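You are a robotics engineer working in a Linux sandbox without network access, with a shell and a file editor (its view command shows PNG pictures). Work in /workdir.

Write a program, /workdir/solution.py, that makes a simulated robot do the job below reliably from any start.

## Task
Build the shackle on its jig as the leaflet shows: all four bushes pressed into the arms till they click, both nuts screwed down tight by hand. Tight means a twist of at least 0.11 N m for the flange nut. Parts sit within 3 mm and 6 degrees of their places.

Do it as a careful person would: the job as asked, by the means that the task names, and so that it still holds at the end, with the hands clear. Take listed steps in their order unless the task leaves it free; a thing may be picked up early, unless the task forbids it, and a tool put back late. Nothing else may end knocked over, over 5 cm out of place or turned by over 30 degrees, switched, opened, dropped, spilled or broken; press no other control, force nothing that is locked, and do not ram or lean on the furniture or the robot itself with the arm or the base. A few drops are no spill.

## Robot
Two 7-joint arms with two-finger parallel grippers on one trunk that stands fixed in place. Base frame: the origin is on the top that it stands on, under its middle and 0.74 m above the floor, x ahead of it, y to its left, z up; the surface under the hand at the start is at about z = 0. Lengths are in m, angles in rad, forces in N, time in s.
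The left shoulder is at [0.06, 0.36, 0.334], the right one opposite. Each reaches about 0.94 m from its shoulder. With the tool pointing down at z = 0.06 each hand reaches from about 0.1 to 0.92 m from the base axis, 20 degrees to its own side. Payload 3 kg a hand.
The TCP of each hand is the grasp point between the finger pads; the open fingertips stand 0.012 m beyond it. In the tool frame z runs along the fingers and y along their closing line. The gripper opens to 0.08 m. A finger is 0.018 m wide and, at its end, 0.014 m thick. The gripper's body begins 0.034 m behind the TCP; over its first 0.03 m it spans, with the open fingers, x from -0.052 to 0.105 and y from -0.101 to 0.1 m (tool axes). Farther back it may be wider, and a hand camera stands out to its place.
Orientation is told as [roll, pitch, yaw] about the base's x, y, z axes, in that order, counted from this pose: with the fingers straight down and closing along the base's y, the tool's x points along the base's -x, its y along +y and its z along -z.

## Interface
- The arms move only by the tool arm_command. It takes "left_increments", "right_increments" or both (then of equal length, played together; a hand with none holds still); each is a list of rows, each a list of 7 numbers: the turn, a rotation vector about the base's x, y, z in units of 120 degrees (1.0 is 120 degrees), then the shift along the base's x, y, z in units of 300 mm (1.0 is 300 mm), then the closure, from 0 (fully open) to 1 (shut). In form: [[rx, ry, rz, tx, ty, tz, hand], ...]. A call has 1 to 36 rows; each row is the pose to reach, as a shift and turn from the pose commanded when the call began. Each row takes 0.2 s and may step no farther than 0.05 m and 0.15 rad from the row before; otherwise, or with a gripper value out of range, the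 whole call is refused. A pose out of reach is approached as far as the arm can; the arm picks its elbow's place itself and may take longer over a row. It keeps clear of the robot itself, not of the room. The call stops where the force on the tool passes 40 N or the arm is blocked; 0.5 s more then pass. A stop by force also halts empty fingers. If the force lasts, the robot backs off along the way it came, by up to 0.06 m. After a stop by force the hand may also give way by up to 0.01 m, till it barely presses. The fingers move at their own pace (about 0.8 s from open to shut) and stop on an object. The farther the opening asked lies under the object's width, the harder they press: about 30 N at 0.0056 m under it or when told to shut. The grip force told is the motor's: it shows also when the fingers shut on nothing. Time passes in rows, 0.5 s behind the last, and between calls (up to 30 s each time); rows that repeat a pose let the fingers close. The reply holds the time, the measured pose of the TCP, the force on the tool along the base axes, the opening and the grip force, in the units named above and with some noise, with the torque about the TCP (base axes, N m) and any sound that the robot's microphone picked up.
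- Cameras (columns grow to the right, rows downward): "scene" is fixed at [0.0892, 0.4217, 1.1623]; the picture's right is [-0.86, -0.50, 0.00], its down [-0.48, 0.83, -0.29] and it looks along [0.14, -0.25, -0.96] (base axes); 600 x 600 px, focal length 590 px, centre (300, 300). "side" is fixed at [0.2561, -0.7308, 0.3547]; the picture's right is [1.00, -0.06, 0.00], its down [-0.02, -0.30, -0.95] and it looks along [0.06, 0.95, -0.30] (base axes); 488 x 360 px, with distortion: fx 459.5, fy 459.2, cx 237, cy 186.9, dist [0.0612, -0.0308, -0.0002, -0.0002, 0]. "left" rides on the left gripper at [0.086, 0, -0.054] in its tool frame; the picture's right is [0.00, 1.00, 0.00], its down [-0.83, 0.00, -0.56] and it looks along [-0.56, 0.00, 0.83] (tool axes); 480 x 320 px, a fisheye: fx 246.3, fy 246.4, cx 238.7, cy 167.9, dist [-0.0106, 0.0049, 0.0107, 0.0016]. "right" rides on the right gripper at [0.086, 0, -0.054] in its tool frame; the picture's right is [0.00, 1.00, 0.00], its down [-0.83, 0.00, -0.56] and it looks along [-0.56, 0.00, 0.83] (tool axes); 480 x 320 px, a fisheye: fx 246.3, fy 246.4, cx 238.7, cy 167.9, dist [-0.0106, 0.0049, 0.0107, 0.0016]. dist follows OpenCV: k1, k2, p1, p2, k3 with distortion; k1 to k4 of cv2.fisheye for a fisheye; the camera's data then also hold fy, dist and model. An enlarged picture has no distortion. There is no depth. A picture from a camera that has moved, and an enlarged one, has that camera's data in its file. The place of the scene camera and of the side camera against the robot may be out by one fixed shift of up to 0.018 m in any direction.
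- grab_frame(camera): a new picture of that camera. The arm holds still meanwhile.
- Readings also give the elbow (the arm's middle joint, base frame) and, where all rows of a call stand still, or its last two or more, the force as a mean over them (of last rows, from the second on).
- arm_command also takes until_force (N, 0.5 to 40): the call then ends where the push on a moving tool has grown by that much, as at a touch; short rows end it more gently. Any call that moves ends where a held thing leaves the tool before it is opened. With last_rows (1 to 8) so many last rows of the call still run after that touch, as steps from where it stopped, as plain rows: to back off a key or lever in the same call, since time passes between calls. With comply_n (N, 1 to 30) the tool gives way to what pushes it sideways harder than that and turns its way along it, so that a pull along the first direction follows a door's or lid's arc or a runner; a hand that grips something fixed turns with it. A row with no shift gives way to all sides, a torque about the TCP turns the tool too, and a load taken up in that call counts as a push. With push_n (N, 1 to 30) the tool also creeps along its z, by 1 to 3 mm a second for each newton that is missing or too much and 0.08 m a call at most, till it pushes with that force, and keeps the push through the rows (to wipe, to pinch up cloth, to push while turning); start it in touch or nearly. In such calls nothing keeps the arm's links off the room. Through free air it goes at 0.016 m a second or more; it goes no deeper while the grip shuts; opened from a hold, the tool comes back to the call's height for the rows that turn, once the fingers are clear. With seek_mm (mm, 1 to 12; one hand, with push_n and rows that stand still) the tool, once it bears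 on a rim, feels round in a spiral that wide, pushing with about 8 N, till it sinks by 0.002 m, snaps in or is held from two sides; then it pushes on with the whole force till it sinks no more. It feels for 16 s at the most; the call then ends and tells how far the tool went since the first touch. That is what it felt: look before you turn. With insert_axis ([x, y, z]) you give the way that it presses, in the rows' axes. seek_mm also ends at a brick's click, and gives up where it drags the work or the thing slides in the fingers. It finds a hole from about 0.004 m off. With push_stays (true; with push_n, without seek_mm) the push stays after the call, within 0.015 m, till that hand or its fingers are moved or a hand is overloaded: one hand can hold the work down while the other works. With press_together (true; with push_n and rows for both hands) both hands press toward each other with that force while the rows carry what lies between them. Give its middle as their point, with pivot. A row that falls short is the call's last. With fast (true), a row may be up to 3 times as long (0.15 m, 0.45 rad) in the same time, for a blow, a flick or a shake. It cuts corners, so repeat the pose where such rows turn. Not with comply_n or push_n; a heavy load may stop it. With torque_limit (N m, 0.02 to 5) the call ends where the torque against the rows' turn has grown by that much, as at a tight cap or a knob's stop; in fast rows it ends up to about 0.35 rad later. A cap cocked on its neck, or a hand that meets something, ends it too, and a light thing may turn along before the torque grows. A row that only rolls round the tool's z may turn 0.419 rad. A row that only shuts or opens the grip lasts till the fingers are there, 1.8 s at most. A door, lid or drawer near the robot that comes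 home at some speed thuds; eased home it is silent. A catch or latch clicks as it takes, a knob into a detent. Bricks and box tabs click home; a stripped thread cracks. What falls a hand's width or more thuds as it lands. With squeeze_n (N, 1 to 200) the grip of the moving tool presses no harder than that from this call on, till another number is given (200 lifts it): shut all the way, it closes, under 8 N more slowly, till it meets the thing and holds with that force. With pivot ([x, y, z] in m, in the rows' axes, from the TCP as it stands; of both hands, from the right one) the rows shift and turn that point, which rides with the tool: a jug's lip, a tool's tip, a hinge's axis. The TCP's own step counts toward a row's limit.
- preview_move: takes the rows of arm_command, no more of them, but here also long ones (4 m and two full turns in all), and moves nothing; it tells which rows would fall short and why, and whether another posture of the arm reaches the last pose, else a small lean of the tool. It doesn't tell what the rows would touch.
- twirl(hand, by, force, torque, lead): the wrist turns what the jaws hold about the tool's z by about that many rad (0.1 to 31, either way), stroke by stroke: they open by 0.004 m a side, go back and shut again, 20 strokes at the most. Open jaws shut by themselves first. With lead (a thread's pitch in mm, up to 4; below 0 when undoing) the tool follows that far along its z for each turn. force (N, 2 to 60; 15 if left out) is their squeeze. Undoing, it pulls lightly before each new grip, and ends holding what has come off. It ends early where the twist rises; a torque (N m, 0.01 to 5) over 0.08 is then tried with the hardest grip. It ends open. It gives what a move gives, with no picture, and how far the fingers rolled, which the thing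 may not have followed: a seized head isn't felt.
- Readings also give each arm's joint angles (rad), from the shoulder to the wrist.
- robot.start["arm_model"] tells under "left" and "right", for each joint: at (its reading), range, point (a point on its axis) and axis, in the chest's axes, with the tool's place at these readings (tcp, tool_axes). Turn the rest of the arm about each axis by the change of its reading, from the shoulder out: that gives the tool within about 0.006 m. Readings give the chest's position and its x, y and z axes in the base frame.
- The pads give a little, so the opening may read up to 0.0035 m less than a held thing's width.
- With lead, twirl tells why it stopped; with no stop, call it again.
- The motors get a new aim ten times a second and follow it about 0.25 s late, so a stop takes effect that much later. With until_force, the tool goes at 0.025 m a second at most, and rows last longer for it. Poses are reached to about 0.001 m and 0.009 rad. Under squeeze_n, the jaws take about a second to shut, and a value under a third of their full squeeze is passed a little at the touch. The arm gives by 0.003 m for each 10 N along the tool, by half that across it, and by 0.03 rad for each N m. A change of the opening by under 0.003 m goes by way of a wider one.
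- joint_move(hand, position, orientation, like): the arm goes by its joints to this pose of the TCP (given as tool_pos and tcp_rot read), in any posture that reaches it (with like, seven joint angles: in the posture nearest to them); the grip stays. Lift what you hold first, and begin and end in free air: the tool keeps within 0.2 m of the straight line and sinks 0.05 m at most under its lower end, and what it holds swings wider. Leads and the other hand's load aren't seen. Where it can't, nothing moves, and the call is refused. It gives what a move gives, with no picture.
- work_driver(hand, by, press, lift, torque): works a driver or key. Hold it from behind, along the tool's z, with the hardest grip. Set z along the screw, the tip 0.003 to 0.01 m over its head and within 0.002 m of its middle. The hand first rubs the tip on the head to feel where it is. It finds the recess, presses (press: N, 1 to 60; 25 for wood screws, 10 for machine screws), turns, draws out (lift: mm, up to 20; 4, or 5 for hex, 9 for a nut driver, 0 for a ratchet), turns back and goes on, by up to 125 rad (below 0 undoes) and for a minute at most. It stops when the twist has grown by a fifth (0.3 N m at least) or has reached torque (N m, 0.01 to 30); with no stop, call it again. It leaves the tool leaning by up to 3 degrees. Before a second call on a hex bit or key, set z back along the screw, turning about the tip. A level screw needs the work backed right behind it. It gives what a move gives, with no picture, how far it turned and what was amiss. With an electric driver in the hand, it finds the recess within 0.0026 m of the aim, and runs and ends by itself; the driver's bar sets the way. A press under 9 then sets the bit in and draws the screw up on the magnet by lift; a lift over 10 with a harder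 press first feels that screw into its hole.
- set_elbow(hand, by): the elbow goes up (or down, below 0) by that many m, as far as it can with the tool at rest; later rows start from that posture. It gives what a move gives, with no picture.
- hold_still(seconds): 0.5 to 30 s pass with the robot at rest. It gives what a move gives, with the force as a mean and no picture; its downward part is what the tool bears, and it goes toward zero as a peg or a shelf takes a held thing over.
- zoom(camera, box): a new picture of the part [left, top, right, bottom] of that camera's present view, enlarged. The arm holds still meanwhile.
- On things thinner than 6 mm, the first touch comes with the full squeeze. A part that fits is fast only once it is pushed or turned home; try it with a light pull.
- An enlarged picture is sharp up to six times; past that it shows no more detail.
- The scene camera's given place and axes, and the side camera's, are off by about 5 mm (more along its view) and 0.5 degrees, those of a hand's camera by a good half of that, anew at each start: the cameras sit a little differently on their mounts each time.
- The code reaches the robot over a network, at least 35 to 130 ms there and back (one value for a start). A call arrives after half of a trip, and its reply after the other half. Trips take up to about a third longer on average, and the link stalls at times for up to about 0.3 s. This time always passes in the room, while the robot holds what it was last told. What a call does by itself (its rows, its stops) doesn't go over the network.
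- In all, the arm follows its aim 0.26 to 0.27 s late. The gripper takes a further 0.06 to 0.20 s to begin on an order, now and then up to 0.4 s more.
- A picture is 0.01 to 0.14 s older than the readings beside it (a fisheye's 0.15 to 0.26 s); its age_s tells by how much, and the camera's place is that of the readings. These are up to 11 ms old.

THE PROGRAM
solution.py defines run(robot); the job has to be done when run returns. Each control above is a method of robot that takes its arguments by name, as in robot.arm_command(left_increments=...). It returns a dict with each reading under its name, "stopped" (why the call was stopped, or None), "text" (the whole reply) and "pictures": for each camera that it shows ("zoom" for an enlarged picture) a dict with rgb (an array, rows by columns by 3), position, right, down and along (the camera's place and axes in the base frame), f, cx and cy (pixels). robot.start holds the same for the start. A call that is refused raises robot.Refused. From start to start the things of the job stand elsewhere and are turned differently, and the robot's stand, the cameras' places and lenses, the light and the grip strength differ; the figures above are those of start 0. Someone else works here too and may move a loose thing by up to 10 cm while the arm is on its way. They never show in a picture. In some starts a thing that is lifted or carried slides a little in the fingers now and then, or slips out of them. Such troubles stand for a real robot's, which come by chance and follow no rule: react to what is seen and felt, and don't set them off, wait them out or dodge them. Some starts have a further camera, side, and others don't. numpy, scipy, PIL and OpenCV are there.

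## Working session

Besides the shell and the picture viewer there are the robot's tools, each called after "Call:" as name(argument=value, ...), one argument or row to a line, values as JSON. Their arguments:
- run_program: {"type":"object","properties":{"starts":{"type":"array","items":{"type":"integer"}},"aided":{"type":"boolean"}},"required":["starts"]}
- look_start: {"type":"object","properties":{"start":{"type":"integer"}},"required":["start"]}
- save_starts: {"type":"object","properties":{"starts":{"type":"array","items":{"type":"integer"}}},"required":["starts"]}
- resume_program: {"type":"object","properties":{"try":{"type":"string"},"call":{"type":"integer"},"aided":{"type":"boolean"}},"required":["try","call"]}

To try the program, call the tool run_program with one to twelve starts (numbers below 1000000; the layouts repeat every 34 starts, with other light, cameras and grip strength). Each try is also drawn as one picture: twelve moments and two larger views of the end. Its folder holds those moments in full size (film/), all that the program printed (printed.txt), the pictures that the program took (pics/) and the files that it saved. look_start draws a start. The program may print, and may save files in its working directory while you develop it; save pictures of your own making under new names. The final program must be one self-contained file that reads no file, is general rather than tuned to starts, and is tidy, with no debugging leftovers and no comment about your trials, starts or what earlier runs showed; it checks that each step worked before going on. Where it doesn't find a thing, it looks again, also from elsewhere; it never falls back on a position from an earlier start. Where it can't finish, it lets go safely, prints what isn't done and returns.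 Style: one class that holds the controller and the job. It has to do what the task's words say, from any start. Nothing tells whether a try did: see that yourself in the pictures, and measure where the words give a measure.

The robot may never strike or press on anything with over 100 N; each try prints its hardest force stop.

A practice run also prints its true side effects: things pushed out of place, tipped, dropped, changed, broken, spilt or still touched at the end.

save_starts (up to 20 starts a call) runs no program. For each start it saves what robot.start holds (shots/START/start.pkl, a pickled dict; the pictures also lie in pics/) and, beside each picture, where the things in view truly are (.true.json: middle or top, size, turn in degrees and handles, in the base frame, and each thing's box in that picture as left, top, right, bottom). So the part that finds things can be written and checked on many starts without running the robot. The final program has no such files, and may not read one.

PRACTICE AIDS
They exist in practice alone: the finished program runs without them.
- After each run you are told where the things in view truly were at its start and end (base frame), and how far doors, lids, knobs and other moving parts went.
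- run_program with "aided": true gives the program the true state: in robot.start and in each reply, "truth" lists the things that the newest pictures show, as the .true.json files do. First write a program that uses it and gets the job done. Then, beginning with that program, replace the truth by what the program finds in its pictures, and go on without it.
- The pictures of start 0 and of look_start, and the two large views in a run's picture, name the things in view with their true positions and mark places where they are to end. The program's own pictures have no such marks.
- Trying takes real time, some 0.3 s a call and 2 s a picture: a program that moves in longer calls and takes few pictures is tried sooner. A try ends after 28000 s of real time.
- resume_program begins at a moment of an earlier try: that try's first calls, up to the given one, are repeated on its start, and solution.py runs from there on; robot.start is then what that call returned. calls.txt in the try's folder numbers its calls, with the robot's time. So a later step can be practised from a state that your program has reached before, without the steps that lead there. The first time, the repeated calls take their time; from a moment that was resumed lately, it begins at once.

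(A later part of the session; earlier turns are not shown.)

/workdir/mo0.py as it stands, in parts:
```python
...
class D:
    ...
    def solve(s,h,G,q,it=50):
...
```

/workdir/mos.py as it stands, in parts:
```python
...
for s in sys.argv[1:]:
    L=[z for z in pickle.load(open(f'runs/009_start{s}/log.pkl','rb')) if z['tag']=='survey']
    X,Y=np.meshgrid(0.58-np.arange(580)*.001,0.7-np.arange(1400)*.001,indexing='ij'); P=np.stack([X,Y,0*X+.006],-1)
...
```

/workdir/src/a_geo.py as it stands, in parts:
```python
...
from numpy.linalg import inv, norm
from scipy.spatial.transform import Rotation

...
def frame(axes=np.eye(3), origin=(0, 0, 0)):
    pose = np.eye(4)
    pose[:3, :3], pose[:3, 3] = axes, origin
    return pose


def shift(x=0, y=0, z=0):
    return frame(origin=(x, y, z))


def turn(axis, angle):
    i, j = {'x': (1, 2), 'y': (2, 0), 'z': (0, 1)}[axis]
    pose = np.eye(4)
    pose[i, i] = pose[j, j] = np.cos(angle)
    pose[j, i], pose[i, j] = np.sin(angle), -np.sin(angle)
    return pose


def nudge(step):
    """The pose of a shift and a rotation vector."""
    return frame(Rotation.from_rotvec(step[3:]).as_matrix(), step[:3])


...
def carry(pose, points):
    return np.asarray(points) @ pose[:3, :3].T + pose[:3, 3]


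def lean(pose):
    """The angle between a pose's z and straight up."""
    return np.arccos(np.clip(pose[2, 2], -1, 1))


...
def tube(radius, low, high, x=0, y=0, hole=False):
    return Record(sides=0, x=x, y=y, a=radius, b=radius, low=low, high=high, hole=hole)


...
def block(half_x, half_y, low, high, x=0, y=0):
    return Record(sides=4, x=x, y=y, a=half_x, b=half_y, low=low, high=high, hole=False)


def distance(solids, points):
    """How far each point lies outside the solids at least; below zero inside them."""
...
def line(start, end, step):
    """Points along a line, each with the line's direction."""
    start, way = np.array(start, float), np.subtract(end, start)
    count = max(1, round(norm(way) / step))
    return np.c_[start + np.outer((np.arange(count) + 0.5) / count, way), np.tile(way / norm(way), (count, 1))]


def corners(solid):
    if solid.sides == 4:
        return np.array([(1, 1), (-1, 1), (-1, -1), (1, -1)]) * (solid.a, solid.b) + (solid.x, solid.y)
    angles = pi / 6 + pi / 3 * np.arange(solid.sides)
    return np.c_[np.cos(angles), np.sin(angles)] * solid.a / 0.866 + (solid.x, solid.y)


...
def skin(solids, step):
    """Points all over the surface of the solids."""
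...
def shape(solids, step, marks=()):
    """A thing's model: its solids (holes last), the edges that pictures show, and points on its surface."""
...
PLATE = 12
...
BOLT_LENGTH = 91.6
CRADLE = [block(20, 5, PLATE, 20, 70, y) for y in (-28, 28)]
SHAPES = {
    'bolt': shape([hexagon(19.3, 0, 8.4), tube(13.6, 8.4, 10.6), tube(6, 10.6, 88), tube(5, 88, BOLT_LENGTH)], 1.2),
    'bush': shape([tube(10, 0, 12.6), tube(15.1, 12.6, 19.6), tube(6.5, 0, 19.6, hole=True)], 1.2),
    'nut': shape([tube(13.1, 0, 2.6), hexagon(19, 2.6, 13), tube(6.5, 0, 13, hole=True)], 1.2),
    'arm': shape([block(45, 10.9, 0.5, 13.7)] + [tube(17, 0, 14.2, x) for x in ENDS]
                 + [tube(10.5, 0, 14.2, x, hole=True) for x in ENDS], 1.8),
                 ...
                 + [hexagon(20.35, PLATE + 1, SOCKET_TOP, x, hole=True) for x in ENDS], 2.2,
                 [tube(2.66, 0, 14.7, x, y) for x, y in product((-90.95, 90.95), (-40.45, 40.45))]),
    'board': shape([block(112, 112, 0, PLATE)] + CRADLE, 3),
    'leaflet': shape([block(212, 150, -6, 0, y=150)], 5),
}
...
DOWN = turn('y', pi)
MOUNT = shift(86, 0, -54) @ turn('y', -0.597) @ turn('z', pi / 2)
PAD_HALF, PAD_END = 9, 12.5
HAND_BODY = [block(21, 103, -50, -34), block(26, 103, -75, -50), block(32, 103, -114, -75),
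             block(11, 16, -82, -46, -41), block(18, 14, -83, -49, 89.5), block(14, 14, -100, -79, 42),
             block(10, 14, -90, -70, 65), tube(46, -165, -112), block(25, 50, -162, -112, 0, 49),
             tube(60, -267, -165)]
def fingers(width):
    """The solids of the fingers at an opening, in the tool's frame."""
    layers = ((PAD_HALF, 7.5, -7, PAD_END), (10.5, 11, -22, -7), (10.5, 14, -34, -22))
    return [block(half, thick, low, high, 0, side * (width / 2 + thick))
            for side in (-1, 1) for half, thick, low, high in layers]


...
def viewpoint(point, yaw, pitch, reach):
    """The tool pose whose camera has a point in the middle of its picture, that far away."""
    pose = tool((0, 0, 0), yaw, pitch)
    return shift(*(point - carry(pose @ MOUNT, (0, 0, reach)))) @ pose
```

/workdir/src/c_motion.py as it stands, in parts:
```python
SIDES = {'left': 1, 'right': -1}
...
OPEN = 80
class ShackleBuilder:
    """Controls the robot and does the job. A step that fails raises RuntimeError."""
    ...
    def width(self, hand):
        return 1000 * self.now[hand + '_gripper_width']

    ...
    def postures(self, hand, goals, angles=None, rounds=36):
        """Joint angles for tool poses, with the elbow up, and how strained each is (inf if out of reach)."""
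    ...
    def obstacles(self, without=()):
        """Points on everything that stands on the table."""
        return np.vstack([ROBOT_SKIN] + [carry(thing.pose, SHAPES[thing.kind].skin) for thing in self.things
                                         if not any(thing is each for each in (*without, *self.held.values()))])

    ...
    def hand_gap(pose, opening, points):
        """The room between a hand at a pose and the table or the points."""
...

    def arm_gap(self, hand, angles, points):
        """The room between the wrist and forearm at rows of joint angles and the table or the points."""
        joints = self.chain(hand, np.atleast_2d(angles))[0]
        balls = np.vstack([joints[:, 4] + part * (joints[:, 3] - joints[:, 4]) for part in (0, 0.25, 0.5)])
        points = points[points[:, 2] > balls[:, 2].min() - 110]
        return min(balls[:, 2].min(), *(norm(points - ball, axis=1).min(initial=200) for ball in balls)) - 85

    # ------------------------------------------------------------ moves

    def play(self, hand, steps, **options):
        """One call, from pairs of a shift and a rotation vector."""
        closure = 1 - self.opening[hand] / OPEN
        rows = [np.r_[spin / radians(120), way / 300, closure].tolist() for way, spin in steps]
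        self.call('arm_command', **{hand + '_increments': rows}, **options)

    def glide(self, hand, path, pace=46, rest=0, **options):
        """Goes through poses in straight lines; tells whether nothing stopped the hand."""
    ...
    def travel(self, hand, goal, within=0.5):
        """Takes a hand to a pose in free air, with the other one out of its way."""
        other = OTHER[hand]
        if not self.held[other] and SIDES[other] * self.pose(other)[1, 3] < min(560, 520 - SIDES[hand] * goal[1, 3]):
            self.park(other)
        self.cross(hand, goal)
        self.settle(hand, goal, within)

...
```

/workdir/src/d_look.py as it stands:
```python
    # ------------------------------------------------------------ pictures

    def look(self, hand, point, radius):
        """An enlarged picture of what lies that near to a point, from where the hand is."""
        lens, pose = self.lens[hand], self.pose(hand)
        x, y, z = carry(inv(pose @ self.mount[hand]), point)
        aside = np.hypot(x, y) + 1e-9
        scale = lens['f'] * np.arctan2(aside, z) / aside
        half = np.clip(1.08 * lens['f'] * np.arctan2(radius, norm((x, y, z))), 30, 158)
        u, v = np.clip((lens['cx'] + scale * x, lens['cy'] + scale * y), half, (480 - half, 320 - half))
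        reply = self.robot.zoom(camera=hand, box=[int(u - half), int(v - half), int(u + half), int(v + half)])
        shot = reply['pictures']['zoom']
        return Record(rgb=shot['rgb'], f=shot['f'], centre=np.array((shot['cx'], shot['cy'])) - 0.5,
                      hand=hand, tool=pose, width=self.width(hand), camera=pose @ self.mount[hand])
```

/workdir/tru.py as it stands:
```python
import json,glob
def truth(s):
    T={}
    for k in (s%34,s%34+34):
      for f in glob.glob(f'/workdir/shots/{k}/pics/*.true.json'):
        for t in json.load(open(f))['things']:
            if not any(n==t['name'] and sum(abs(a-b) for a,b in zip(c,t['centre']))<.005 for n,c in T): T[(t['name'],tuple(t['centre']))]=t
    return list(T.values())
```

View /workdir/v/a.png

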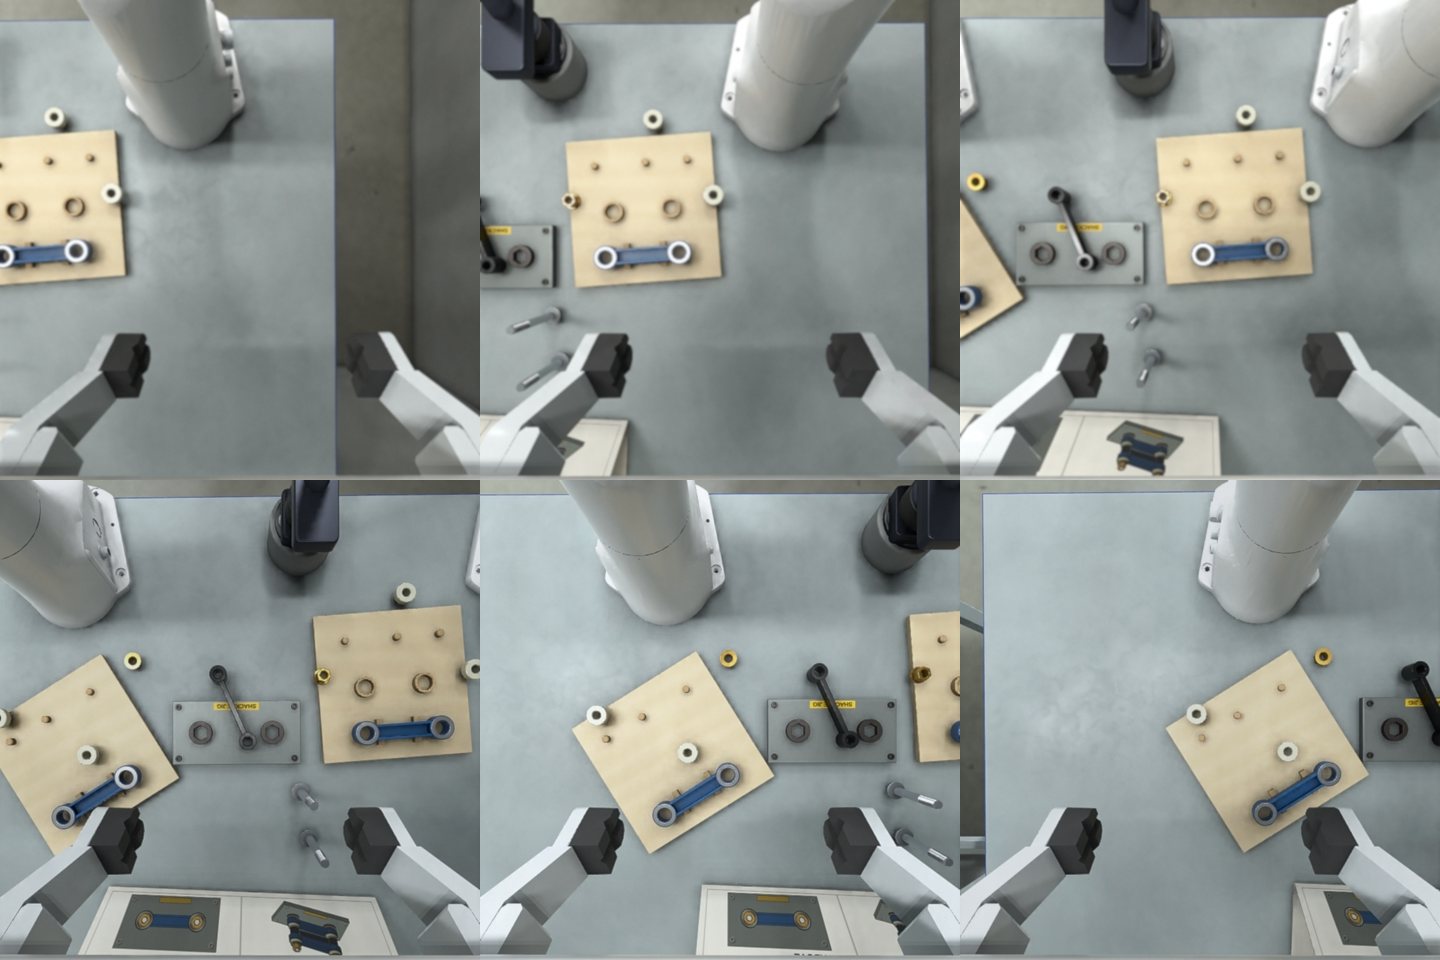

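```bash
cd /workdir/src && cat > b_vision.py <<'EOF'
# ---------------------------------------------------------------- edges in pictures

RAY = np.r_[0.6:12:0.7, 12:110:2.4].astype('f4')


def project(picture, points):
    """The pixels of points given in the camera's frame."""
    return points[..., :2] / np.maximum(points[..., 2:], 1) * picture.f + picture.centre


def sample(image, pixels):
    grid = np.clip(pixels, -9, 9999).astype('f4').reshape(-1, pixels.shape[-2], 2)
    return cv2.remap(image, grid, None, cv2.INTER_LINEAR).reshape(pixels.shape[:-1] + image.shape[2:])


def find_edges(picture):
    """Gives a picture its edge field (normals at doubled angle) and a mask of what the fingers leave free."""
    image = cv2.GaussianBlur(np.log(picture.rgb.astype('f4') + 25), (0, 0), 1)
    across, down = (cv2.Sobel(image, cv2.CV_32F, *order) / 8 for order in ((1, 0), (0, 1)))
    field = np.dstack([(across * across - down * down).sum(2), 2 * (across * down).sum(2)])
    strength = np.sqrt(norm(field, axis=2, keepdims=True))
    picture.free = np.pad(np.ones(np.subtract(field.shape[:2], 6), 'u1'), 3)
    for solid in fingers(picture.width) + HAND_BODY[:1]:
        points = [(x, y, z) for x, y in corners(solid) for z in (solid.low, solid.high)]
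        pixels = project(picture, carry(inv(picture.camera) @ picture.tool, points))
        cv2.fillConvexPoly(picture.free, cv2.convexHull(np.clip(pixels, -9999, 9999).astype('i4')), 0)
    picture.faint = 0.006 + 2 * float(np.median(strength))
    picture.field = field / (strength + 1e-6) * picture.free[..., None]


def evened(picture, blur):
    """The edge field with strong and faint edges alike, and each widened by that many pixels."""
    field = picture.field / (norm(picture.field, axis=2, keepdims=True) + picture.faint)
    return cv2.GaussianBlur(field, (0, 0), blur) * np.float32(np.hypot(1, blur / 1.5))


def outline(model, picture, placed):
    """The model's edge points that a picture shows, with the model placed so in the camera's frame."""
    eye, edges = inv(placed)[:3, 3], [model.edges]
    for solid in model.solids:
        if not solid.sides and not solid.hole:
            way = eye[:2] - (solid.x, solid.y)
            for side in (-1, 1):
                angle = np.arctan2(way[1], way[0]) + side * np.arccos(min(1, solid.a / (norm(way) + 1e-6)))
                spot = (solid.x + solid.a * np.cos(angle), solid.y + solid.a * np.sin(angle))
                edges.append(line((*spot, solid.low), (*spot, solid.high), model.step))
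    edges = np.vstack(edges)
    edges = edges[sample(picture.free, project(picture, carry(placed, edges[:, :3]))) > 0] if len(edges) else edges
    rays = eye - edges[:, :3]
    rays /= norm(rays, axis=1, keepdims=True)
    steep = np.abs((rays * edges[:, 3:]).sum(1)) < 0.93
    points, rays = edges[steep, None, :3].astype('f4'), rays[steep, None].astype('f4')
    return edges[steep][(distance(model.solids, points + RAY[:, None] * rays) > -0.3).all(1)]


def trace(picture, edges, placed):
    """Pixels and unit normals of edge points, for one pose in the camera's frame or a stack of them."""
    axes, origin = np.swapaxes(placed[..., :3, :3], -1, -2), placed[..., None, :3, 3]
    pixels = project(picture, edges[:, :3] @ axes + origin)
    along = project(picture, (edges[:, :3] + 0.1 * edges[:, 3:]) @ axes + origin) - pixels
    return pixels, along[..., ::-1] * (-1, 1) / (norm(along, axis=-1, keepdims=True) + 1e-9)


def response(field, pixels, normals):
    """How strongly the field shows edges with these normals at these pixels."""
    found, u, v = sample(field, pixels), normals[..., 0], normals[..., 1]
    return found[..., 0] * (u * u - v * v) + found[..., 1] * 2 * u * v


def match(picture, pixels, normals, reach):
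    """For each point, how far along its normal the likeliest edge lies, and how clear that edge is."""
    step = max(0.5, reach / 30)
    offsets = step * np.arange(-np.ceil(reach / step) - 1, np.ceil(reach / step) + 2)
    profile = np.maximum(0, response(picture.field, pixels[:, None] + offsets[:, None] * normals[:, None],
                                     normals[:, None]))
    before, here, after = profile[:, :-2], profile[:, 1:-1], profile[:, 2:]
    clear = here / (here + picture.faint) * ((here >= before) & (here > after)) * np.exp(-(offsets[1:-1] / reach) ** 2)
    best = np.arange(len(pixels)), clear.argmax(1)
    bend = np.minimum(before[best] - 2 * here[best] + after[best], -1e-9)
    return offsets[1:-1][best[1]] + step * np.clip((before[best] - after[best]) / (2 * bend), -0.5, 0.5), clear[best]


def fit(model, pictures, place, spread, reaches):
    """Fits a model to the edges of pictures.

    place(values) gives the model's pose in each camera's frame; the values start at zero and are expected
    to stay within spread. Edges are sought within each of the reaches in turn. Returns the values, the
    mean clearness of the outline's edges, and the outline's length in all pictures.
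    """
    spread = np.array(spread, float)
    values, unit = np.zeros(len(spread)), np.eye(len(spread))
    for count, reach in enumerate(reaches):
        poses = place(values)
        varied = [place(values + 1e-3 * spread * row) for row in unit]
        if count % 3 == 0:
            outlines = [outline(model, picture, pose) for picture, pose in zip(pictures, poses)]
        rows = []
        for i, (picture, edges) in enumerate(zip(pictures, outlines)):
            if len(edges) > 5:
                wide = max(1.6, reach * picture.f / max(poses[i][2, 3], 50))
                pixels, normals = trace(picture, edges, poses[i])
                moved = np.array([project(picture, carry(each[i], edges[:, :3])) for each in varied]) - pixels
                offsets, clear = match(picture, pixels, normals, wide)
                rows.append(np.c_[offsets, clear, np.full(len(edges), wide), (moved * normals).sum(2).T * 1e3])
        if not rows:
            return values, 0, 0
        rows = np.vstack(rows)
        offsets, clear, wide, effect = rows[:, 0], rows[:, 1], rows[:, 2], rows[:, 3:]
        step = np.zeros(len(values))
        for tight in (1, 2, 3, 3):
            weight = clear / (1 + ((effect @ step - offsets) * tight / wide) ** 2) ** 2 / wide ** 2
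            step = np.linalg.solve(effect.T @ (weight[:, None] * effect) + unit,
                                   effect.T @ (weight * offsets) - values / spread)
        values = values + step * spread
    agree = clear / (1 + ((effect @ step - offsets) * 1.5 / wide) ** 4)
    return values, agree.mean(), len(agree) * model.step


def refine(kind, pose, pictures, spread, reaches, pivot=None):
    """Fits a thing's pose, which may shift along and turn about the pivot's axes by about the spread."""
    pivot = shift(*carry(pose, middle(kind))) if pivot is None else pivot
    views, rest = [inv(picture.camera) @ pivot for picture in pictures], inv(pivot) @ pose

    def place(values):
        moved = nudge(values) @ rest
        return [view @ moved for view in views]

    values, clear, length = fit(SHAPES[kind], pictures, place, spread, reaches)
    return Record(kind=kind, pose=pivot @ nudge(values) @ rest, clear=clear, length=length)


def middle(kind):
    return np.array((0, 0, SHAPES[kind].skin[:, 2].max() / 2))


def showing(pictures, point, radius):
    """Those of the pictures that show something within that radius of a point."""
    def shows(picture):
        local = carry(inv(picture.camera), point)
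        return local[2] > 0 and np.abs(project(picture, local) - 240).max() < 240 + radius * picture.f / local[2]
    return [picture for picture in pictures if shows(picture)]


# ---------------------------------------------------------------- searching the table

CELL, LEVEL, BORDER = 2, 4, 110
AREA = np.array(((20, -700), (620, 700)))


def edge_maps(pictures):
    """From pictures taken straight down: gives, for a level and one of 8 directions, a map of its edges."""
    size = (AREA[1] - AREA[0]) // CELL + 2 * BORDER
    sources, maps = [], {}
    for picture in pictures:
        shrink = picture.camera[2, 3] / picture.f / CELL
        angle = 2 * np.arctan2(picture.camera[1, 0], picture.camera[0, 0])
        mixing = np.array(((np.cos(angle), np.sin(angle)), (np.sin(angle), -np.cos(angle))), 'f4')
        layers = np.dstack([evened(picture, 0.6 / shrink) @ mixing, picture.free.astype('f4')])
        sources.append((picture, shrink, cv2.resize(layers, None, fx=shrink, fy=shrink, interpolation=cv2.INTER_AREA)))

    def level_maps(level):
        total = np.zeros((*size, 3), 'f4')
        grid = np.array(((0, CELL, AREA[0, 0] - CELL * BORDER), (CELL, 0, AREA[0, 1] - CELL * BORDER),
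                         (0, 0, level * LEVEL), (0, 0, 1)), float)
        for picture, shrink, layers in sources:
            u, v = (picture.centre + 0.5) * shrink - 0.5
            lens = np.array(((picture.f * shrink, 0, u), (0, picture.f * shrink, v), (0, 0, 1)))
            total += cv2.warpPerspective(layers, lens @ inv(picture.camera)[:3] @ grid, tuple(size[::-1]),
                                         flags=cv2.INTER_LINEAR | cv2.WARP_INVERSE_MAP)
        mean = total[..., :2] / (total[..., 2:] + 0.3)
        return [np.clip(100 * (mean @ np.float32((np.cos(a), np.sin(a)))), -30, 120).astype('i1')
                for a in np.arange(8) * pi / 4]

    def get(level, direction):
        if level not in maps:
            maps[level] = level_maps(level)
        return maps[level][direction]

    return get


def top_edges(kind, rest):
    """The edges that a thing resting so shows from above, in the axes of its support."""
    overhead = Record(f=1, centre=np.array((2, 2)), free=np.ones((5, 5), 'u1'))
    edges = outline(SHAPES[kind], overhead, inv(shift(z=3000) @ DOWN) @ rest)
    edges = np.c_[carry(rest, edges[:, :3]), edges[:, 3:] @ rest[:3, :3].T]
    taken = np.unique(np.round(edges[:, :2] / SHAPES[kind].step), axis=0, return_inverse=True)[1].ravel()
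    order = np.argsort(-edges[:, 2], kind='stable')
    edges = edges[np.sort(order[np.unique(taken[order], return_index=True)[1]])]
    edges = edges[edges[:, 2] < 108]
    return edges[np.linspace(0, len(edges) - 1, min(len(edges), 90)).astype(int)]


def scan(maps, kind, rest, heights, yaws, count):
    """The likeliest poses, each with its score, of a thing that rests so on one of the heights."""
    size = (AREA[1] - AREA[0]) // CELL
    edges, poses = top_edges(kind, rest), []
    best, which = np.zeros(size, 'i2'), np.zeros(size, 'i2')
    for height, yaw in product(heights, yaws):
        pose = shift(z=height) @ turn('z', yaw)
        points = np.round(carry(pose, edges[:, :3]) / (CELL, CELL, LEVEL)).astype(int) + (BORDER, BORDER, 0)
        directions = np.round((np.arctan2(edges[:, 4], edges[:, 3]) + yaw + pi / 2) * 8 / pi).astype(int) % 8
        total = np.zeros(size, 'i2')
        for (i, j, level), direction in zip(points, directions):
            total += maps(level, direction)[i:i + size[0], j:j + size[1]]
        which[total > best] = len(poses)
        best = np.maximum(best, total)
        poses.append(pose @ rest)
    peaks = np.argwhere((best == cv2.dilate(best, np.ones((11, 11), 'u1'))) & (best > 0))
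    peaks = peaks[np.argsort(-best[tuple(peaks.T)])[:count]]
    return [(best[i, j] / 100 / len(edges), shift(*(AREA[0] + CELL * np.array((i, j)))) @ poses[which[i, j]])
            for i, j in peaks]


EOF
python3 - <<'EOF'
import re
s=open('a_geo.py').read()
s=s.replace("""                 [tube(2.66, 0, 14.7, x, y) for x, y in product((-90.95, 90.95), (-40.45, 40.45))]),""",
"""                 [tube(2.66, 0, 14.7, x, y) for x, y in product((-90.95, 90.95), (-40.45, 40.45))]
                 + [block(35.2, 5.48, 0, 12.1, 0, 41.33)]),""")
s=s.replace("'leaflet': shape([block(212, 150, -6, 0, y=150)], 5),","'leaflet': shape([block(210, 150, -3, 0, y=150)], 5),")
open('a_geo.py','w').write(s)
s=open('d_look.py').read()
s=s.replace("""        return Record(rgb=shot['rgb'], f=shot['f'], centre=np.array((shot['cx'], shot['cy'])) - 0.5,
                      hand=hand, tool=pose, width=self.width(hand), camera=pose @ self.mount[hand])
""","""        picture = Record(rgb=shot['rgb'], f=shot['f'], centre=np.array((shot['cx'], shot['cy'])) - 0.5,
                         hand=hand, tool=pose, width=self.width(hand), camera=pose @ self.mount[hand])
        find_edges(picture)
        return picture
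""")
open('d_look.py','w').write(s)
EOF
cd .. && cat > dv.py <<'EOF'
import sys,pickle,time,glob,os
exec(''.join(open(f).read() for f in sorted(glob.glob('/workdir/src/[a-e]_*.py'))))
from tru import truth
np.set_printoptions(precision=2,suppress=True,linewidth=170)
def load(f):
    L=[Record(**p) for p in pickle.load(open(f,'rb'))]
    for p in L: find_edges(p)
    return L
def draw(p,things,S=480,crop=None):
    im=p.rgb[:,:,::-1].copy(); k=S/480
    im=cv2.resize(im,None,fx=k,fy=k,interpolation=cv2.INTER_CUBIC)
    for t in things:
        T=inv(p.camera)@t.pose; E=outline(SHAPES[t.kind],p,T)
        for u,v in (project(p,carry(T,E[:,:3]))+.5)*k-.5:
            cv2.circle(im,(int(u*16),int(v*16)),12,(0,255,0) if t.kind!='nut' else (255,0,255),-1,cv2.LINE_AA,4)
    return im
def grid(ims,n,f='/workdir/v/a.png'):
    while len(ims)%n: ims.append(0*ims[0])
    cv2.imwrite(f,np.vstack([np.hstack(ims[i:i+n]) for i in range(0,len(ims),n)]))
def yaw(T): return np.degrees(np.arctan2(T[1,0],T[0,0]))
EOF
cat > t1.py <<'EOF'
from dv import *
for s in (0,1,3,6,7,8,11,16,22,25,27,30):
    L=load(f'runs/010_start{s}/log.pkl'); t=time.time(); out=[]
    M=edge_maps(L)
    c=scan(M,'jig',np.eye(4),[0],radians(np.arange(0,360,3)),2)
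    r=refine('jig',c[0][1],showing(L,c[0][1][:3,3],0),(5,5,.1,1e-3,1e-3,.05),(6,4,3,2))
    rest=turn('z',-pi/2)@turn('x',radians(63))
    l=scan(M,'leaflet',rest,[0],radians(np.arange(-14,15,1.)),2)
    r2=refine('leaflet',l[0][1],L,(5,15,.1,1e-3,.05,.03),(8,6,4,3),shift(*l[0][1][:3,3]))
    T=[t for t in truth(s) if t['name']=='leaflet'][0]
    print(s,'jig %.2f %.2f'%(c[0][0],c[1][0]),r.pose[:2,3].round(),yaw(r.pose).round(1),'%.2f'%r.clear,'| leaf %.2f %.2f'%(l[0][0],l[1][0]),r2.pose[:2,3].round(),yaw(r2.pose).round(1),np.degrees(lean(r2.pose)).round(),'%.2f'%r2.clear,T['centre'][:2],T['yaw'],'%.1f'%(time.time()-t))
EOF
python3 t1.py
```

```text
0 jig 0.63 0.38 [299. 198.] 90.0 0.41 | leaf 0.66 0.54 [557. 277.] -91.5 63.0 0.77 [0.646, 0.277] -92.0 1.9
1 jig 0.56 0.36 [248.  53.] 89.7 0.46 | leaf 0.68 0.45 [459. 151.] -93.0 66.0 0.61 [0.553, 0.148] -93.0 1.8
3 jig 0.58 0.33 [301. -99.] 89.9 0.35 | leaf 0.68 0.55 [512. -19.] -82.3 62.0 0.70 [0.602, 0.001] -82.0 2.0
6 jig 0.59 0.37 [ 298. -101.] 90.0 0.43 | leaf 0.64 0.55 [ 531. -128.] -87.6 62.0 0.69 [0.625, -0.125] -88.0 2.0
7 jig 0.58 0.36 [301. 100.] 90.2 0.41 | leaf 0.69 0.53 [539.  83.] -91.5 62.0 0.70 [0.634, 0.08] -91.0 2.2
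8 jig 0.61 0.36 [303. 198.] 89.8 0.39 | leaf 0.69 0.57 [538. 230.] -87.2 63.0 0.75 [0.625, 0.235] -87.0 2.1
11 jig 0.48 0.36 [295.  96.] 90.0 0.31 | leaf 0.64 0.48 [522. -14.] -91.1 64.0 0.53 [0.614, -0.016] -93.0 1.8
16 jig 0.62 0.31 [ 301. -203.] 90.3 0.38 | leaf 0.66 0.54 [ 557. -168.] -91.5 63.0 0.82 [0.65, -0.168] -91.0 1.6
22 jig 0.66 0.34 [ 301. -202.] 89.8 0.45 | leaf 0.66 0.53 [ 531. -340.] -86.5 64.0 0.82 [0.622, -0.332] -87.0 2.1
25 jig 0.53 0.36 [302. -96.] 88.9 0.38 | leaf 0.65 0.52 [555. -89.] -92.8 64.0 0.70 [0.647, -0.097] -92.0 2.1
27 jig 0.62 0.33 [ 301. -101.] 90.2 0.41 | leaf 0.64 0.54 [ 557. -187.] -91.7 62.0 0.72 [0.647, -0.189] -92.0 2.1
30 jig 0.56 0.34 [303.   0.] 90.2 0.32 | leaf 0.66 0.55 [534. -48.] -93.1 63.0 0.63 [0.628, -0.053] -93.0 2.1
```

```bash
cd /workdir && cat > t2.py <<'EOF'
from dv import *
SHAPES['plate']=shape([block(112,112,0,12)],3)
acc={}
for s in (0,1,3,6,11,20,23,27):
    raw=[z for z in pickle.load(open(f'runs/009_start{s}/log.pkl','rb')) if z['tag']=='survey']
    L=[]
    for z in raw:
        T=z['tool'].copy(); T[:3,3]*=1000
        p=Record(rgb=z['rgb'],f=z['f'],centre=np.array((z['cx'],z['cy']))-.5,hand=z['hand'],tool=T,width=80,camera=T@MOUNT); find_edges(p); L.append(p)
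    for t in truth(s):
        if 'board' in t['name']:
            c=np.array(t['centre'])*1000; h='left' if c[1]>0 else 'right'
            P=[p for p in showing(L,c,100) if p.hand==h]
            T0=shift(c[0],c[1],0)@turn('z',radians(t['yaw']+90))
            r=refine('plate',T0,P,(5,5,5,1e-3,1e-3,.05),(8,6,4,3,2,2))
            print(s,t['name'],t['size'],(r.pose[:3,3]-T0[:3,3]).round(1),round(yaw(r.pose)-t['yaw']-90,1),round(r.clear,2))
            g=np.stack(np.meshgrid(np.arange(-125,125,.5),np.arange(-125,125,.5),indexing='ij'),-1)
            pts=np.dstack([g,np.full(g.shape[:2],20.)])
            for p in P:
                uv=project(p,carry(inv(p.camera)@r.pose,pts)); im=sample(p.rgb,uv).astype('f4'); m=sample(p.free,uv)
                im[m==0]=np.nan; acc.setdefault(t['name'],[]).append((im/np.nanmedian(im)*150).astype('f2'))
ims=[]
for k,v in acc.items():
    im=np.nan_to_num(np.nanmedian(np.array(v,'f4'),0)).clip(0,255).astype('u1')[:,:,::-1].copy()
    im=cv2.resize(im,None,fx=1.5,fy=1.5)
    for a in range(-120,121,20):
        u=int((a+125)*3); cv2.line(im,(u,0),(u,8),(0,0,255)); cv2.line(im,(0,u),(8,u),(0,0,255)); cv2.putText(im,str(a),(u-10,20),0,.35,(0,0,255)); cv2.putText(im,str(a),(10,u+4),0,.35,(0,0,255))
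    cv2.putText(im,k,(100,60),0,.6,(0,0,0)); ims.append(im)
grid(ims,2)
EOF
python3 t2.py 2>&1 | grep -v Warn
```

```text
0 spacer kit board [0.23, 0.23, 0.02] [ 3.9 -3.6  3.9] 0.3 0.61
0 bolt kit board [0.23, 0.23, 0.02] [ 0.8 -4.4  6.7] 0.5 0.57
1 bolt kit board [0.23, 0.23, 0.02] [ 0.4 -5.4 13.2] 0.2 0.75
1 spacer kit board [0.23, 0.23, 0.02] [-2.2 -1.   9.9] -0.0 0.64
3 bolt kit board [0.23, 0.23, 0.02] [ 0.2 -1.8  4.2] 0.2 0.42
3 spacer kit board [0.23, 0.23, 0.02] [-1.6  2.1  4. ] -0.1 0.48
6 spacer kit board [0.23, 0.23, 0.02] [-1.3 -1.1  5.2] -0.1 0.47
6 bolt kit board [0.23, 0.23, 0.02] [-3.7 -0.5  6.1] -0.0 0.71
11 bolt kit board [0.23, 0.23, 0.02] [-0.4 -1.3 -2.5] 0.2 0.35
20 spacer kit board [0.23, 0.23, 0.02] [-2.2 -0.6  4.9] -0.4 0.52
20 bolt kit board [0.23, 0.23, 0.02] [-1.6 -0.6  6.7] -0.4 0.6
23 spacer kit board [0.23, 0.23, 0.02] [-5.6 -2.5  6. ] 0.1 0.62
23 bolt kit board [0.23, 0.23, 0.02] [1.7 0.3 6.9] 0.1 0.53
27 spacer kit board [0.23, 0.23, 0.02] [-1.5  1.   7.9] 0.1 0.51
```

View /workdir/v/a.png

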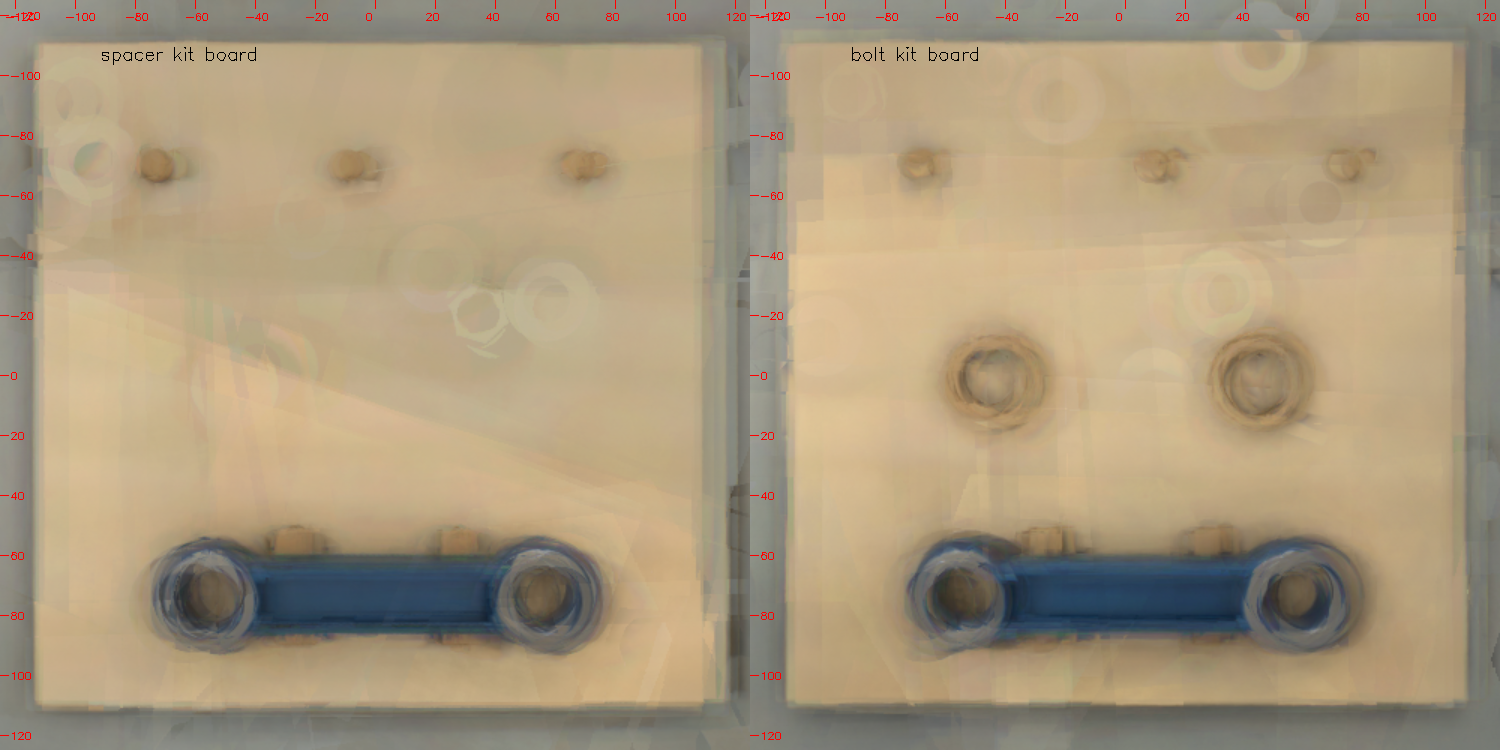

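```bash
cd /workdir/src && python3 - <<'EOF'
s=open('a_geo.py').read()
s=s.replace("CRADLE = [block(20, 5, PLATE, 20, 70, y) for y in (-28, 28)]",
"""BOARD = [block(115, 115, 0, PLATE)] + [block(20, 7, PLATE, 20, 71, y) for y in (-27, 27)]
PEG_ROW = (-70, 8.5, 73.5)""")
s=s.replace("""    'board': shape([block(112, 112, 0, PLATE)] + CRADLE, 3),
""","""    'spacer board': shape(BOARD + [tube(5.8, PLATE, 20, -72, -y) for y in PEG_ROW], 2.5),
    'bolt board': shape(BOARD + [tube(5.8, PLATE, 20, -72, y) for y in PEG_ROW]
                        + [tube(16.5, PLATE, 20, 0, y) for y in (-44, 44)]
                        + [tube(11.5, PLATE + 1, 20, 0, y, hole=True) for y in (-44, 44)], 2.5),
""")
open('a_geo.py','w').write(s)
s=open('b_vision.py').read()
s=s.replace("def fit(model, pictures, place, spread, reaches):","def fit(model, pictures, place, spread, reaches, start=0):")
s=s.replace("the values start at zero and are expected\n    to stay within spread.","the values are expected to lie within\n    spread of zero.")
s=s.replace("values, unit = np.zeros(len(spread)), np.eye(len(spread))","values, unit = start + 0 * spread, np.eye(len(spread))")
s=s.replace("def middle(kind):",'''def search(kind, pose, pictures, trials, blur):
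    """The one among trial poses, all near that pose, whose outline the pictures bear out best."""
    scores = np.zeros(len(trials))
    for picture in pictures:
        view = inv(picture.camera)
        edges = outline(SHAPES[kind], picture, view @ pose)
        if len(edges) > 5:
            field = evened(picture, max(0.7, blur * picture.f / (view @ pose)[2, 3]))
            edges = edges[::1 + len(edges) // 150]
            scores += response(field, *trace(picture, edges, view @ np.array(trials))).mean(1)
    return trials[scores.argmax()]


def shifted(pose, reach, step):
    """The pose at all places of a level grid round it."""
    steps = np.arange(-reach, reach + step / 2, step)
    return [shift(x, y) @ pose for x, y in product(steps, steps)]


def middle(kind):''')
s=s.replace("# ---------------------------------------------------------------- searching the table\n\n","""# ---------------------------------------------------------------- searching the table

FLAT = (3, 3, 1e-3, 1e-5, 1e-5, 0.2)
LOOSE = (3, 3, 3, 0.1, 0.1, 0.2)
""")
open('b_vision.py','w').write(s)
s=open('a_geo.py').read()
s=s.replace("from scipy.spatial.transform import Rotation","from scipy.optimize import least_squares\nfrom scipy.spatial.transform import Rotation")
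open('a_geo.py','w').write(s)
EOF
cat >> d_look.py <<'EOF'
    def photograph_table(self):
        """Pictures of the whole work area, straight down from six places."""
        pictures = []
        for hand, side in SIDES.items():
            for y in side * np.array((100, 300, 500)):
                self.travel(hand, viewpoint((350, y, 0), 0, -CAMERA_TILT, 480), 2)
                pictures += [self.look(hand, (350 + dx, y + dy, 0), 165) for dx, dy in product((-170, 120), (-150, 150))]
        return pictures

    def find_fixtures(self, pictures):
        """Finds the jig, the leaflet and both kit boards."""
        maps, found = edge_maps(pictures), []
        for kind, rest, yaws in (('jig', np.eye(4), range(0, 360, 3)),
                                 ('leaflet', turn('z', -pi / 2) @ turn('x', 1.1), range(-25, 26)),
                                 ('bolt board', np.eye(4), range(-45, 45, 2)),
                                 ('spacer board', np.eye(4), range(-45, 45, 2))):
            trials = [refine(kind, pose, showing(pictures, pose[:3, 3], 100), FLAT, (7, 5, 3, 2, 2), shift(*pose[:3, 3]))
                      for _, pose in scan(maps, kind, rest, [0], radians(yaws), 2 if 'board' in kind else 1)
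                      if not any(norm(pose[:3, 3] - thing.pose[:3, 3]) < 100 for thing in found)]
            if not trials:
                raise RuntimeError(f'the {kind} was not found')
            found.append(max(trials, key=lambda thing: thing.clear))
        self.things = found

    def calibrate(self, hand):
        """Learns from four views of the jig how a hand's camera sits, and where the jig is for that hand."""
        jig, pictures, seen = self.things[0].pose, [], []
        views = []
        for yaw in radians((0, 90, 180, 270)):
            offers = [(abs(aside) + abs(pitch), viewpoint(carry(jig, (0, 0, 15)), yaw + aside, pitch, 270))
                      for aside, pitch in product((-0.35, 0, 0.35), (-0.2, 0, 0.25, 0.5))]
            views += self.reachable(hand, offers)[:1]
        for view in sorted(views, key=lambda view: view.angles[6]):
            self.travel(hand, view.pose, 2)
            pair = [self.look(hand, carry(jig, (x, 0, 15)), 58) for x in (-52, 52)]
            seen += [inv(pair[0].camera) @ search('jig', jig, pair, shifted(jig, 16, 1.6), 1)] * 2
            pictures += pair
        spread = np.array((5, 5, 0.01, 1e-5, 1e-5, 0.02, 3, 3, 3, 0.005, 0.005, 0.005))

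        def place(values):
            mount, pose = MOUNT @ nudge(values[6:]), jig @ nudge(values[:6])
            return np.array([inv(picture.tool @ mount) @ pose for picture in pictures])

        rough = least_squares(lambda x: np.r_[(place(x * spread) - seen)[:, :3, 3].ravel(), x], 0 * spread).x * spread
        values, clear, _ = fit(SHAPES['jig'], pictures, place, spread, (3, 2, 1.5, 1, 0.7, 0.5, 0.5), rough)
        if len(views) < 3 or clear < 0.25:
            raise RuntimeError(f'the {hand} camera does not make out the jig')
        self.mount[hand], self.jig[hand] = MOUNT @ nudge(values[6:]), jig @ nudge(values[:6])
        return pictures, values, clear

EOF
python3 - <<'EOF'
s=open('a_geo.py').read()
s=s.replace("MOUNT = shift(86, 0, -54) @ turn('y', -0.597) @ turn('z', pi / 2)","CAMERA_TILT = -0.597\nMOUNT = shift(86, 0, -54) @ turn('y', CAMERA_TILT) @ turn('z', pi / 2)")
s=s.replace("return shift(*(point - carry(pose @ MOUNT, (0, 0, reach)))) @ pose","return shift(*(np.array(point) - carry(pose @ MOUNT, (0, 0, reach)))) @ pose")
open('a_geo.py','w').write(s)
s=open('c_motion.py').read()
s=s.replace("    # ------------------------------------------------------------ moves\n",'''    def reachable(self, hand, offers, opening=OPEN):
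        """Of pairs of a cost and a tool pose, those that the hand can take with room to spare, best first."""
        points = self.obstacles()
        angles, strains = self.postures(hand, [pose for _, pose in offers])
        found = [Record(cost=cost + strain, pose=pose, angles=row)
                 for (cost, pose), row, strain in zip(offers, angles, strains)
                 if strain < np.inf and self.hand_gap(pose, opening, points) > 15 and self.arm_gap(hand, row, points) > 0]
        return sorted(found, key=lambda offer: offer.cost)

    # ------------------------------------------------------------ moves
''')
open('c_motion.py','w').write(s)
EOF
cat > z_probe.py <<'EOF'

import pickle, time
def dump(pics): return [{k:v for k,v in vars(p).items() if k not in ('field','free')} for p in pics]
def run(robot):
    b=ShackleBuilder(robot)
    for h in SIDES: b.glide(h,[shift(z=max(0,380-b.pose(h)[2,3]))@b.pose(h)])
    pics=b.photograph_table()
    pickle.dump(dump(pics),open('log.pkl','wb'))
    b.find_fixtures(pics); cal={}
    for h in ('right','left'):
        p,v,c=b.calibrate(h); cal[h]=dump(p); print(h,len(p),b.jig[h][:3,3].round(2),v[6:9].round(1),round(c,2))
    pickle.dump((b.mount,b.jig,[vars(t) for t in b.things],cal),open('cal.pkl','wb'))
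    print(b.now['time'],round(time.process_time()),pics[0].f)
EOF
cd .. && cat src/[a-e]_*.py src/z_probe.py > solution.py && python3 - <<'EOF'
from dv import *
class R: pass
r=R(); r.start=pickle.load(open('shots/8/start.pkl','rb'))
b=ShackleBuilder(r)
for s in (1,25,16):
    L=load(f'runs/010_start{s}/log.pkl'); t=time.time()
    b.find_fixtures(L); print([(t.kind,t.pose[:2,3].round(),yaw(t.pose).round(),round(t.clear,2)) for t in b.things],time.time()-t)
    for h in SIDES:
      for y in radians((0,90,180,270)):
        offers = [(abs(aside) + abs(pitch), viewpoint(carry(b.things[0].pose, (0, 0, 15)), y + aside, pitch, 270)) for aside, pitch in product((-0.35, 0, 0.35), (-0.2, 0, 0.25, 0.5))]
        o=b.reachable(h,offers); print(len(o),round(o[0].cost,2),end=' | ')
    print()
print(b.postures('left',[viewpoint((350,y,0),0,.597,480) for y in (100,300,500)]))
EOF
```

```text
[('jig', array([248.,  52.]), np.float64(90.0), np.float64(0.44)), ('leaflet', array([459., 152.]), np.float64(-93.0), np.float64(0.55)), ('bolt board', array([287., 306.]), np.float64(3.0), np.float64(0.38)), ('spacer board', array([ 291., -249.]), np.float64(21.0), np.float64(0.48))] 3.801352024078369
10 0.32 | 9 0.48 | 11 0.0 | 10 0.29 | 11 0.0 | 12 0.0 | 12 0.0 | 12 0.36 | 
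[('jig', array([302., -96.]), np.float64(89.0), np.float64(0.38)), ('leaflet', array([555., -89.]), np.float64(-93.0), np.float64(0.62)), ('bolt board', array([ 333., -345.]), np.float64(32.0), np.float64(0.39)), ('spacer board', array([231., 146.]), np.float64(4.0), np.float64(0.35))] 3.2583322525024414
12 0.0 | 11 0.41 | 12 0.0 | 12 0.0 | 9 0.3 | 9 0.3 | 11 0.0 | 10 0.84 | 
[('jig', array([ 301., -203.]), np.float64(90.0), np.float64(0.38)), ('leaflet', array([ 557., -168.]), np.float64(-92.0), np.float64(0.8)), ('bolt board', array([368.,  51.]), np.float64(6.0), np.float64(0.39)), ('spacer board', array([ 358., -500.]), np.float64(8.0), np.float64(0.4))] 3.875638961791992
11 0.0 | 12 0.35 | 12 0.0 | 12 0.0 | 6 0.55 | 8 0.58 | 6 0.22 | 8 1.28 | 
(array([[ 0.52, -0.09, -0.  ,  2.02,  0.29,  1.75,  0.49],
       [ 0.13, -0.29, -0.  ,  2.21,  0.07,  1.82,  0.13],
       [-0.3 , -0.24,  0.  ,  2.16, -0.17,  1.79, -0.29]]), array([0.06, 0.02, 0.04]))
```

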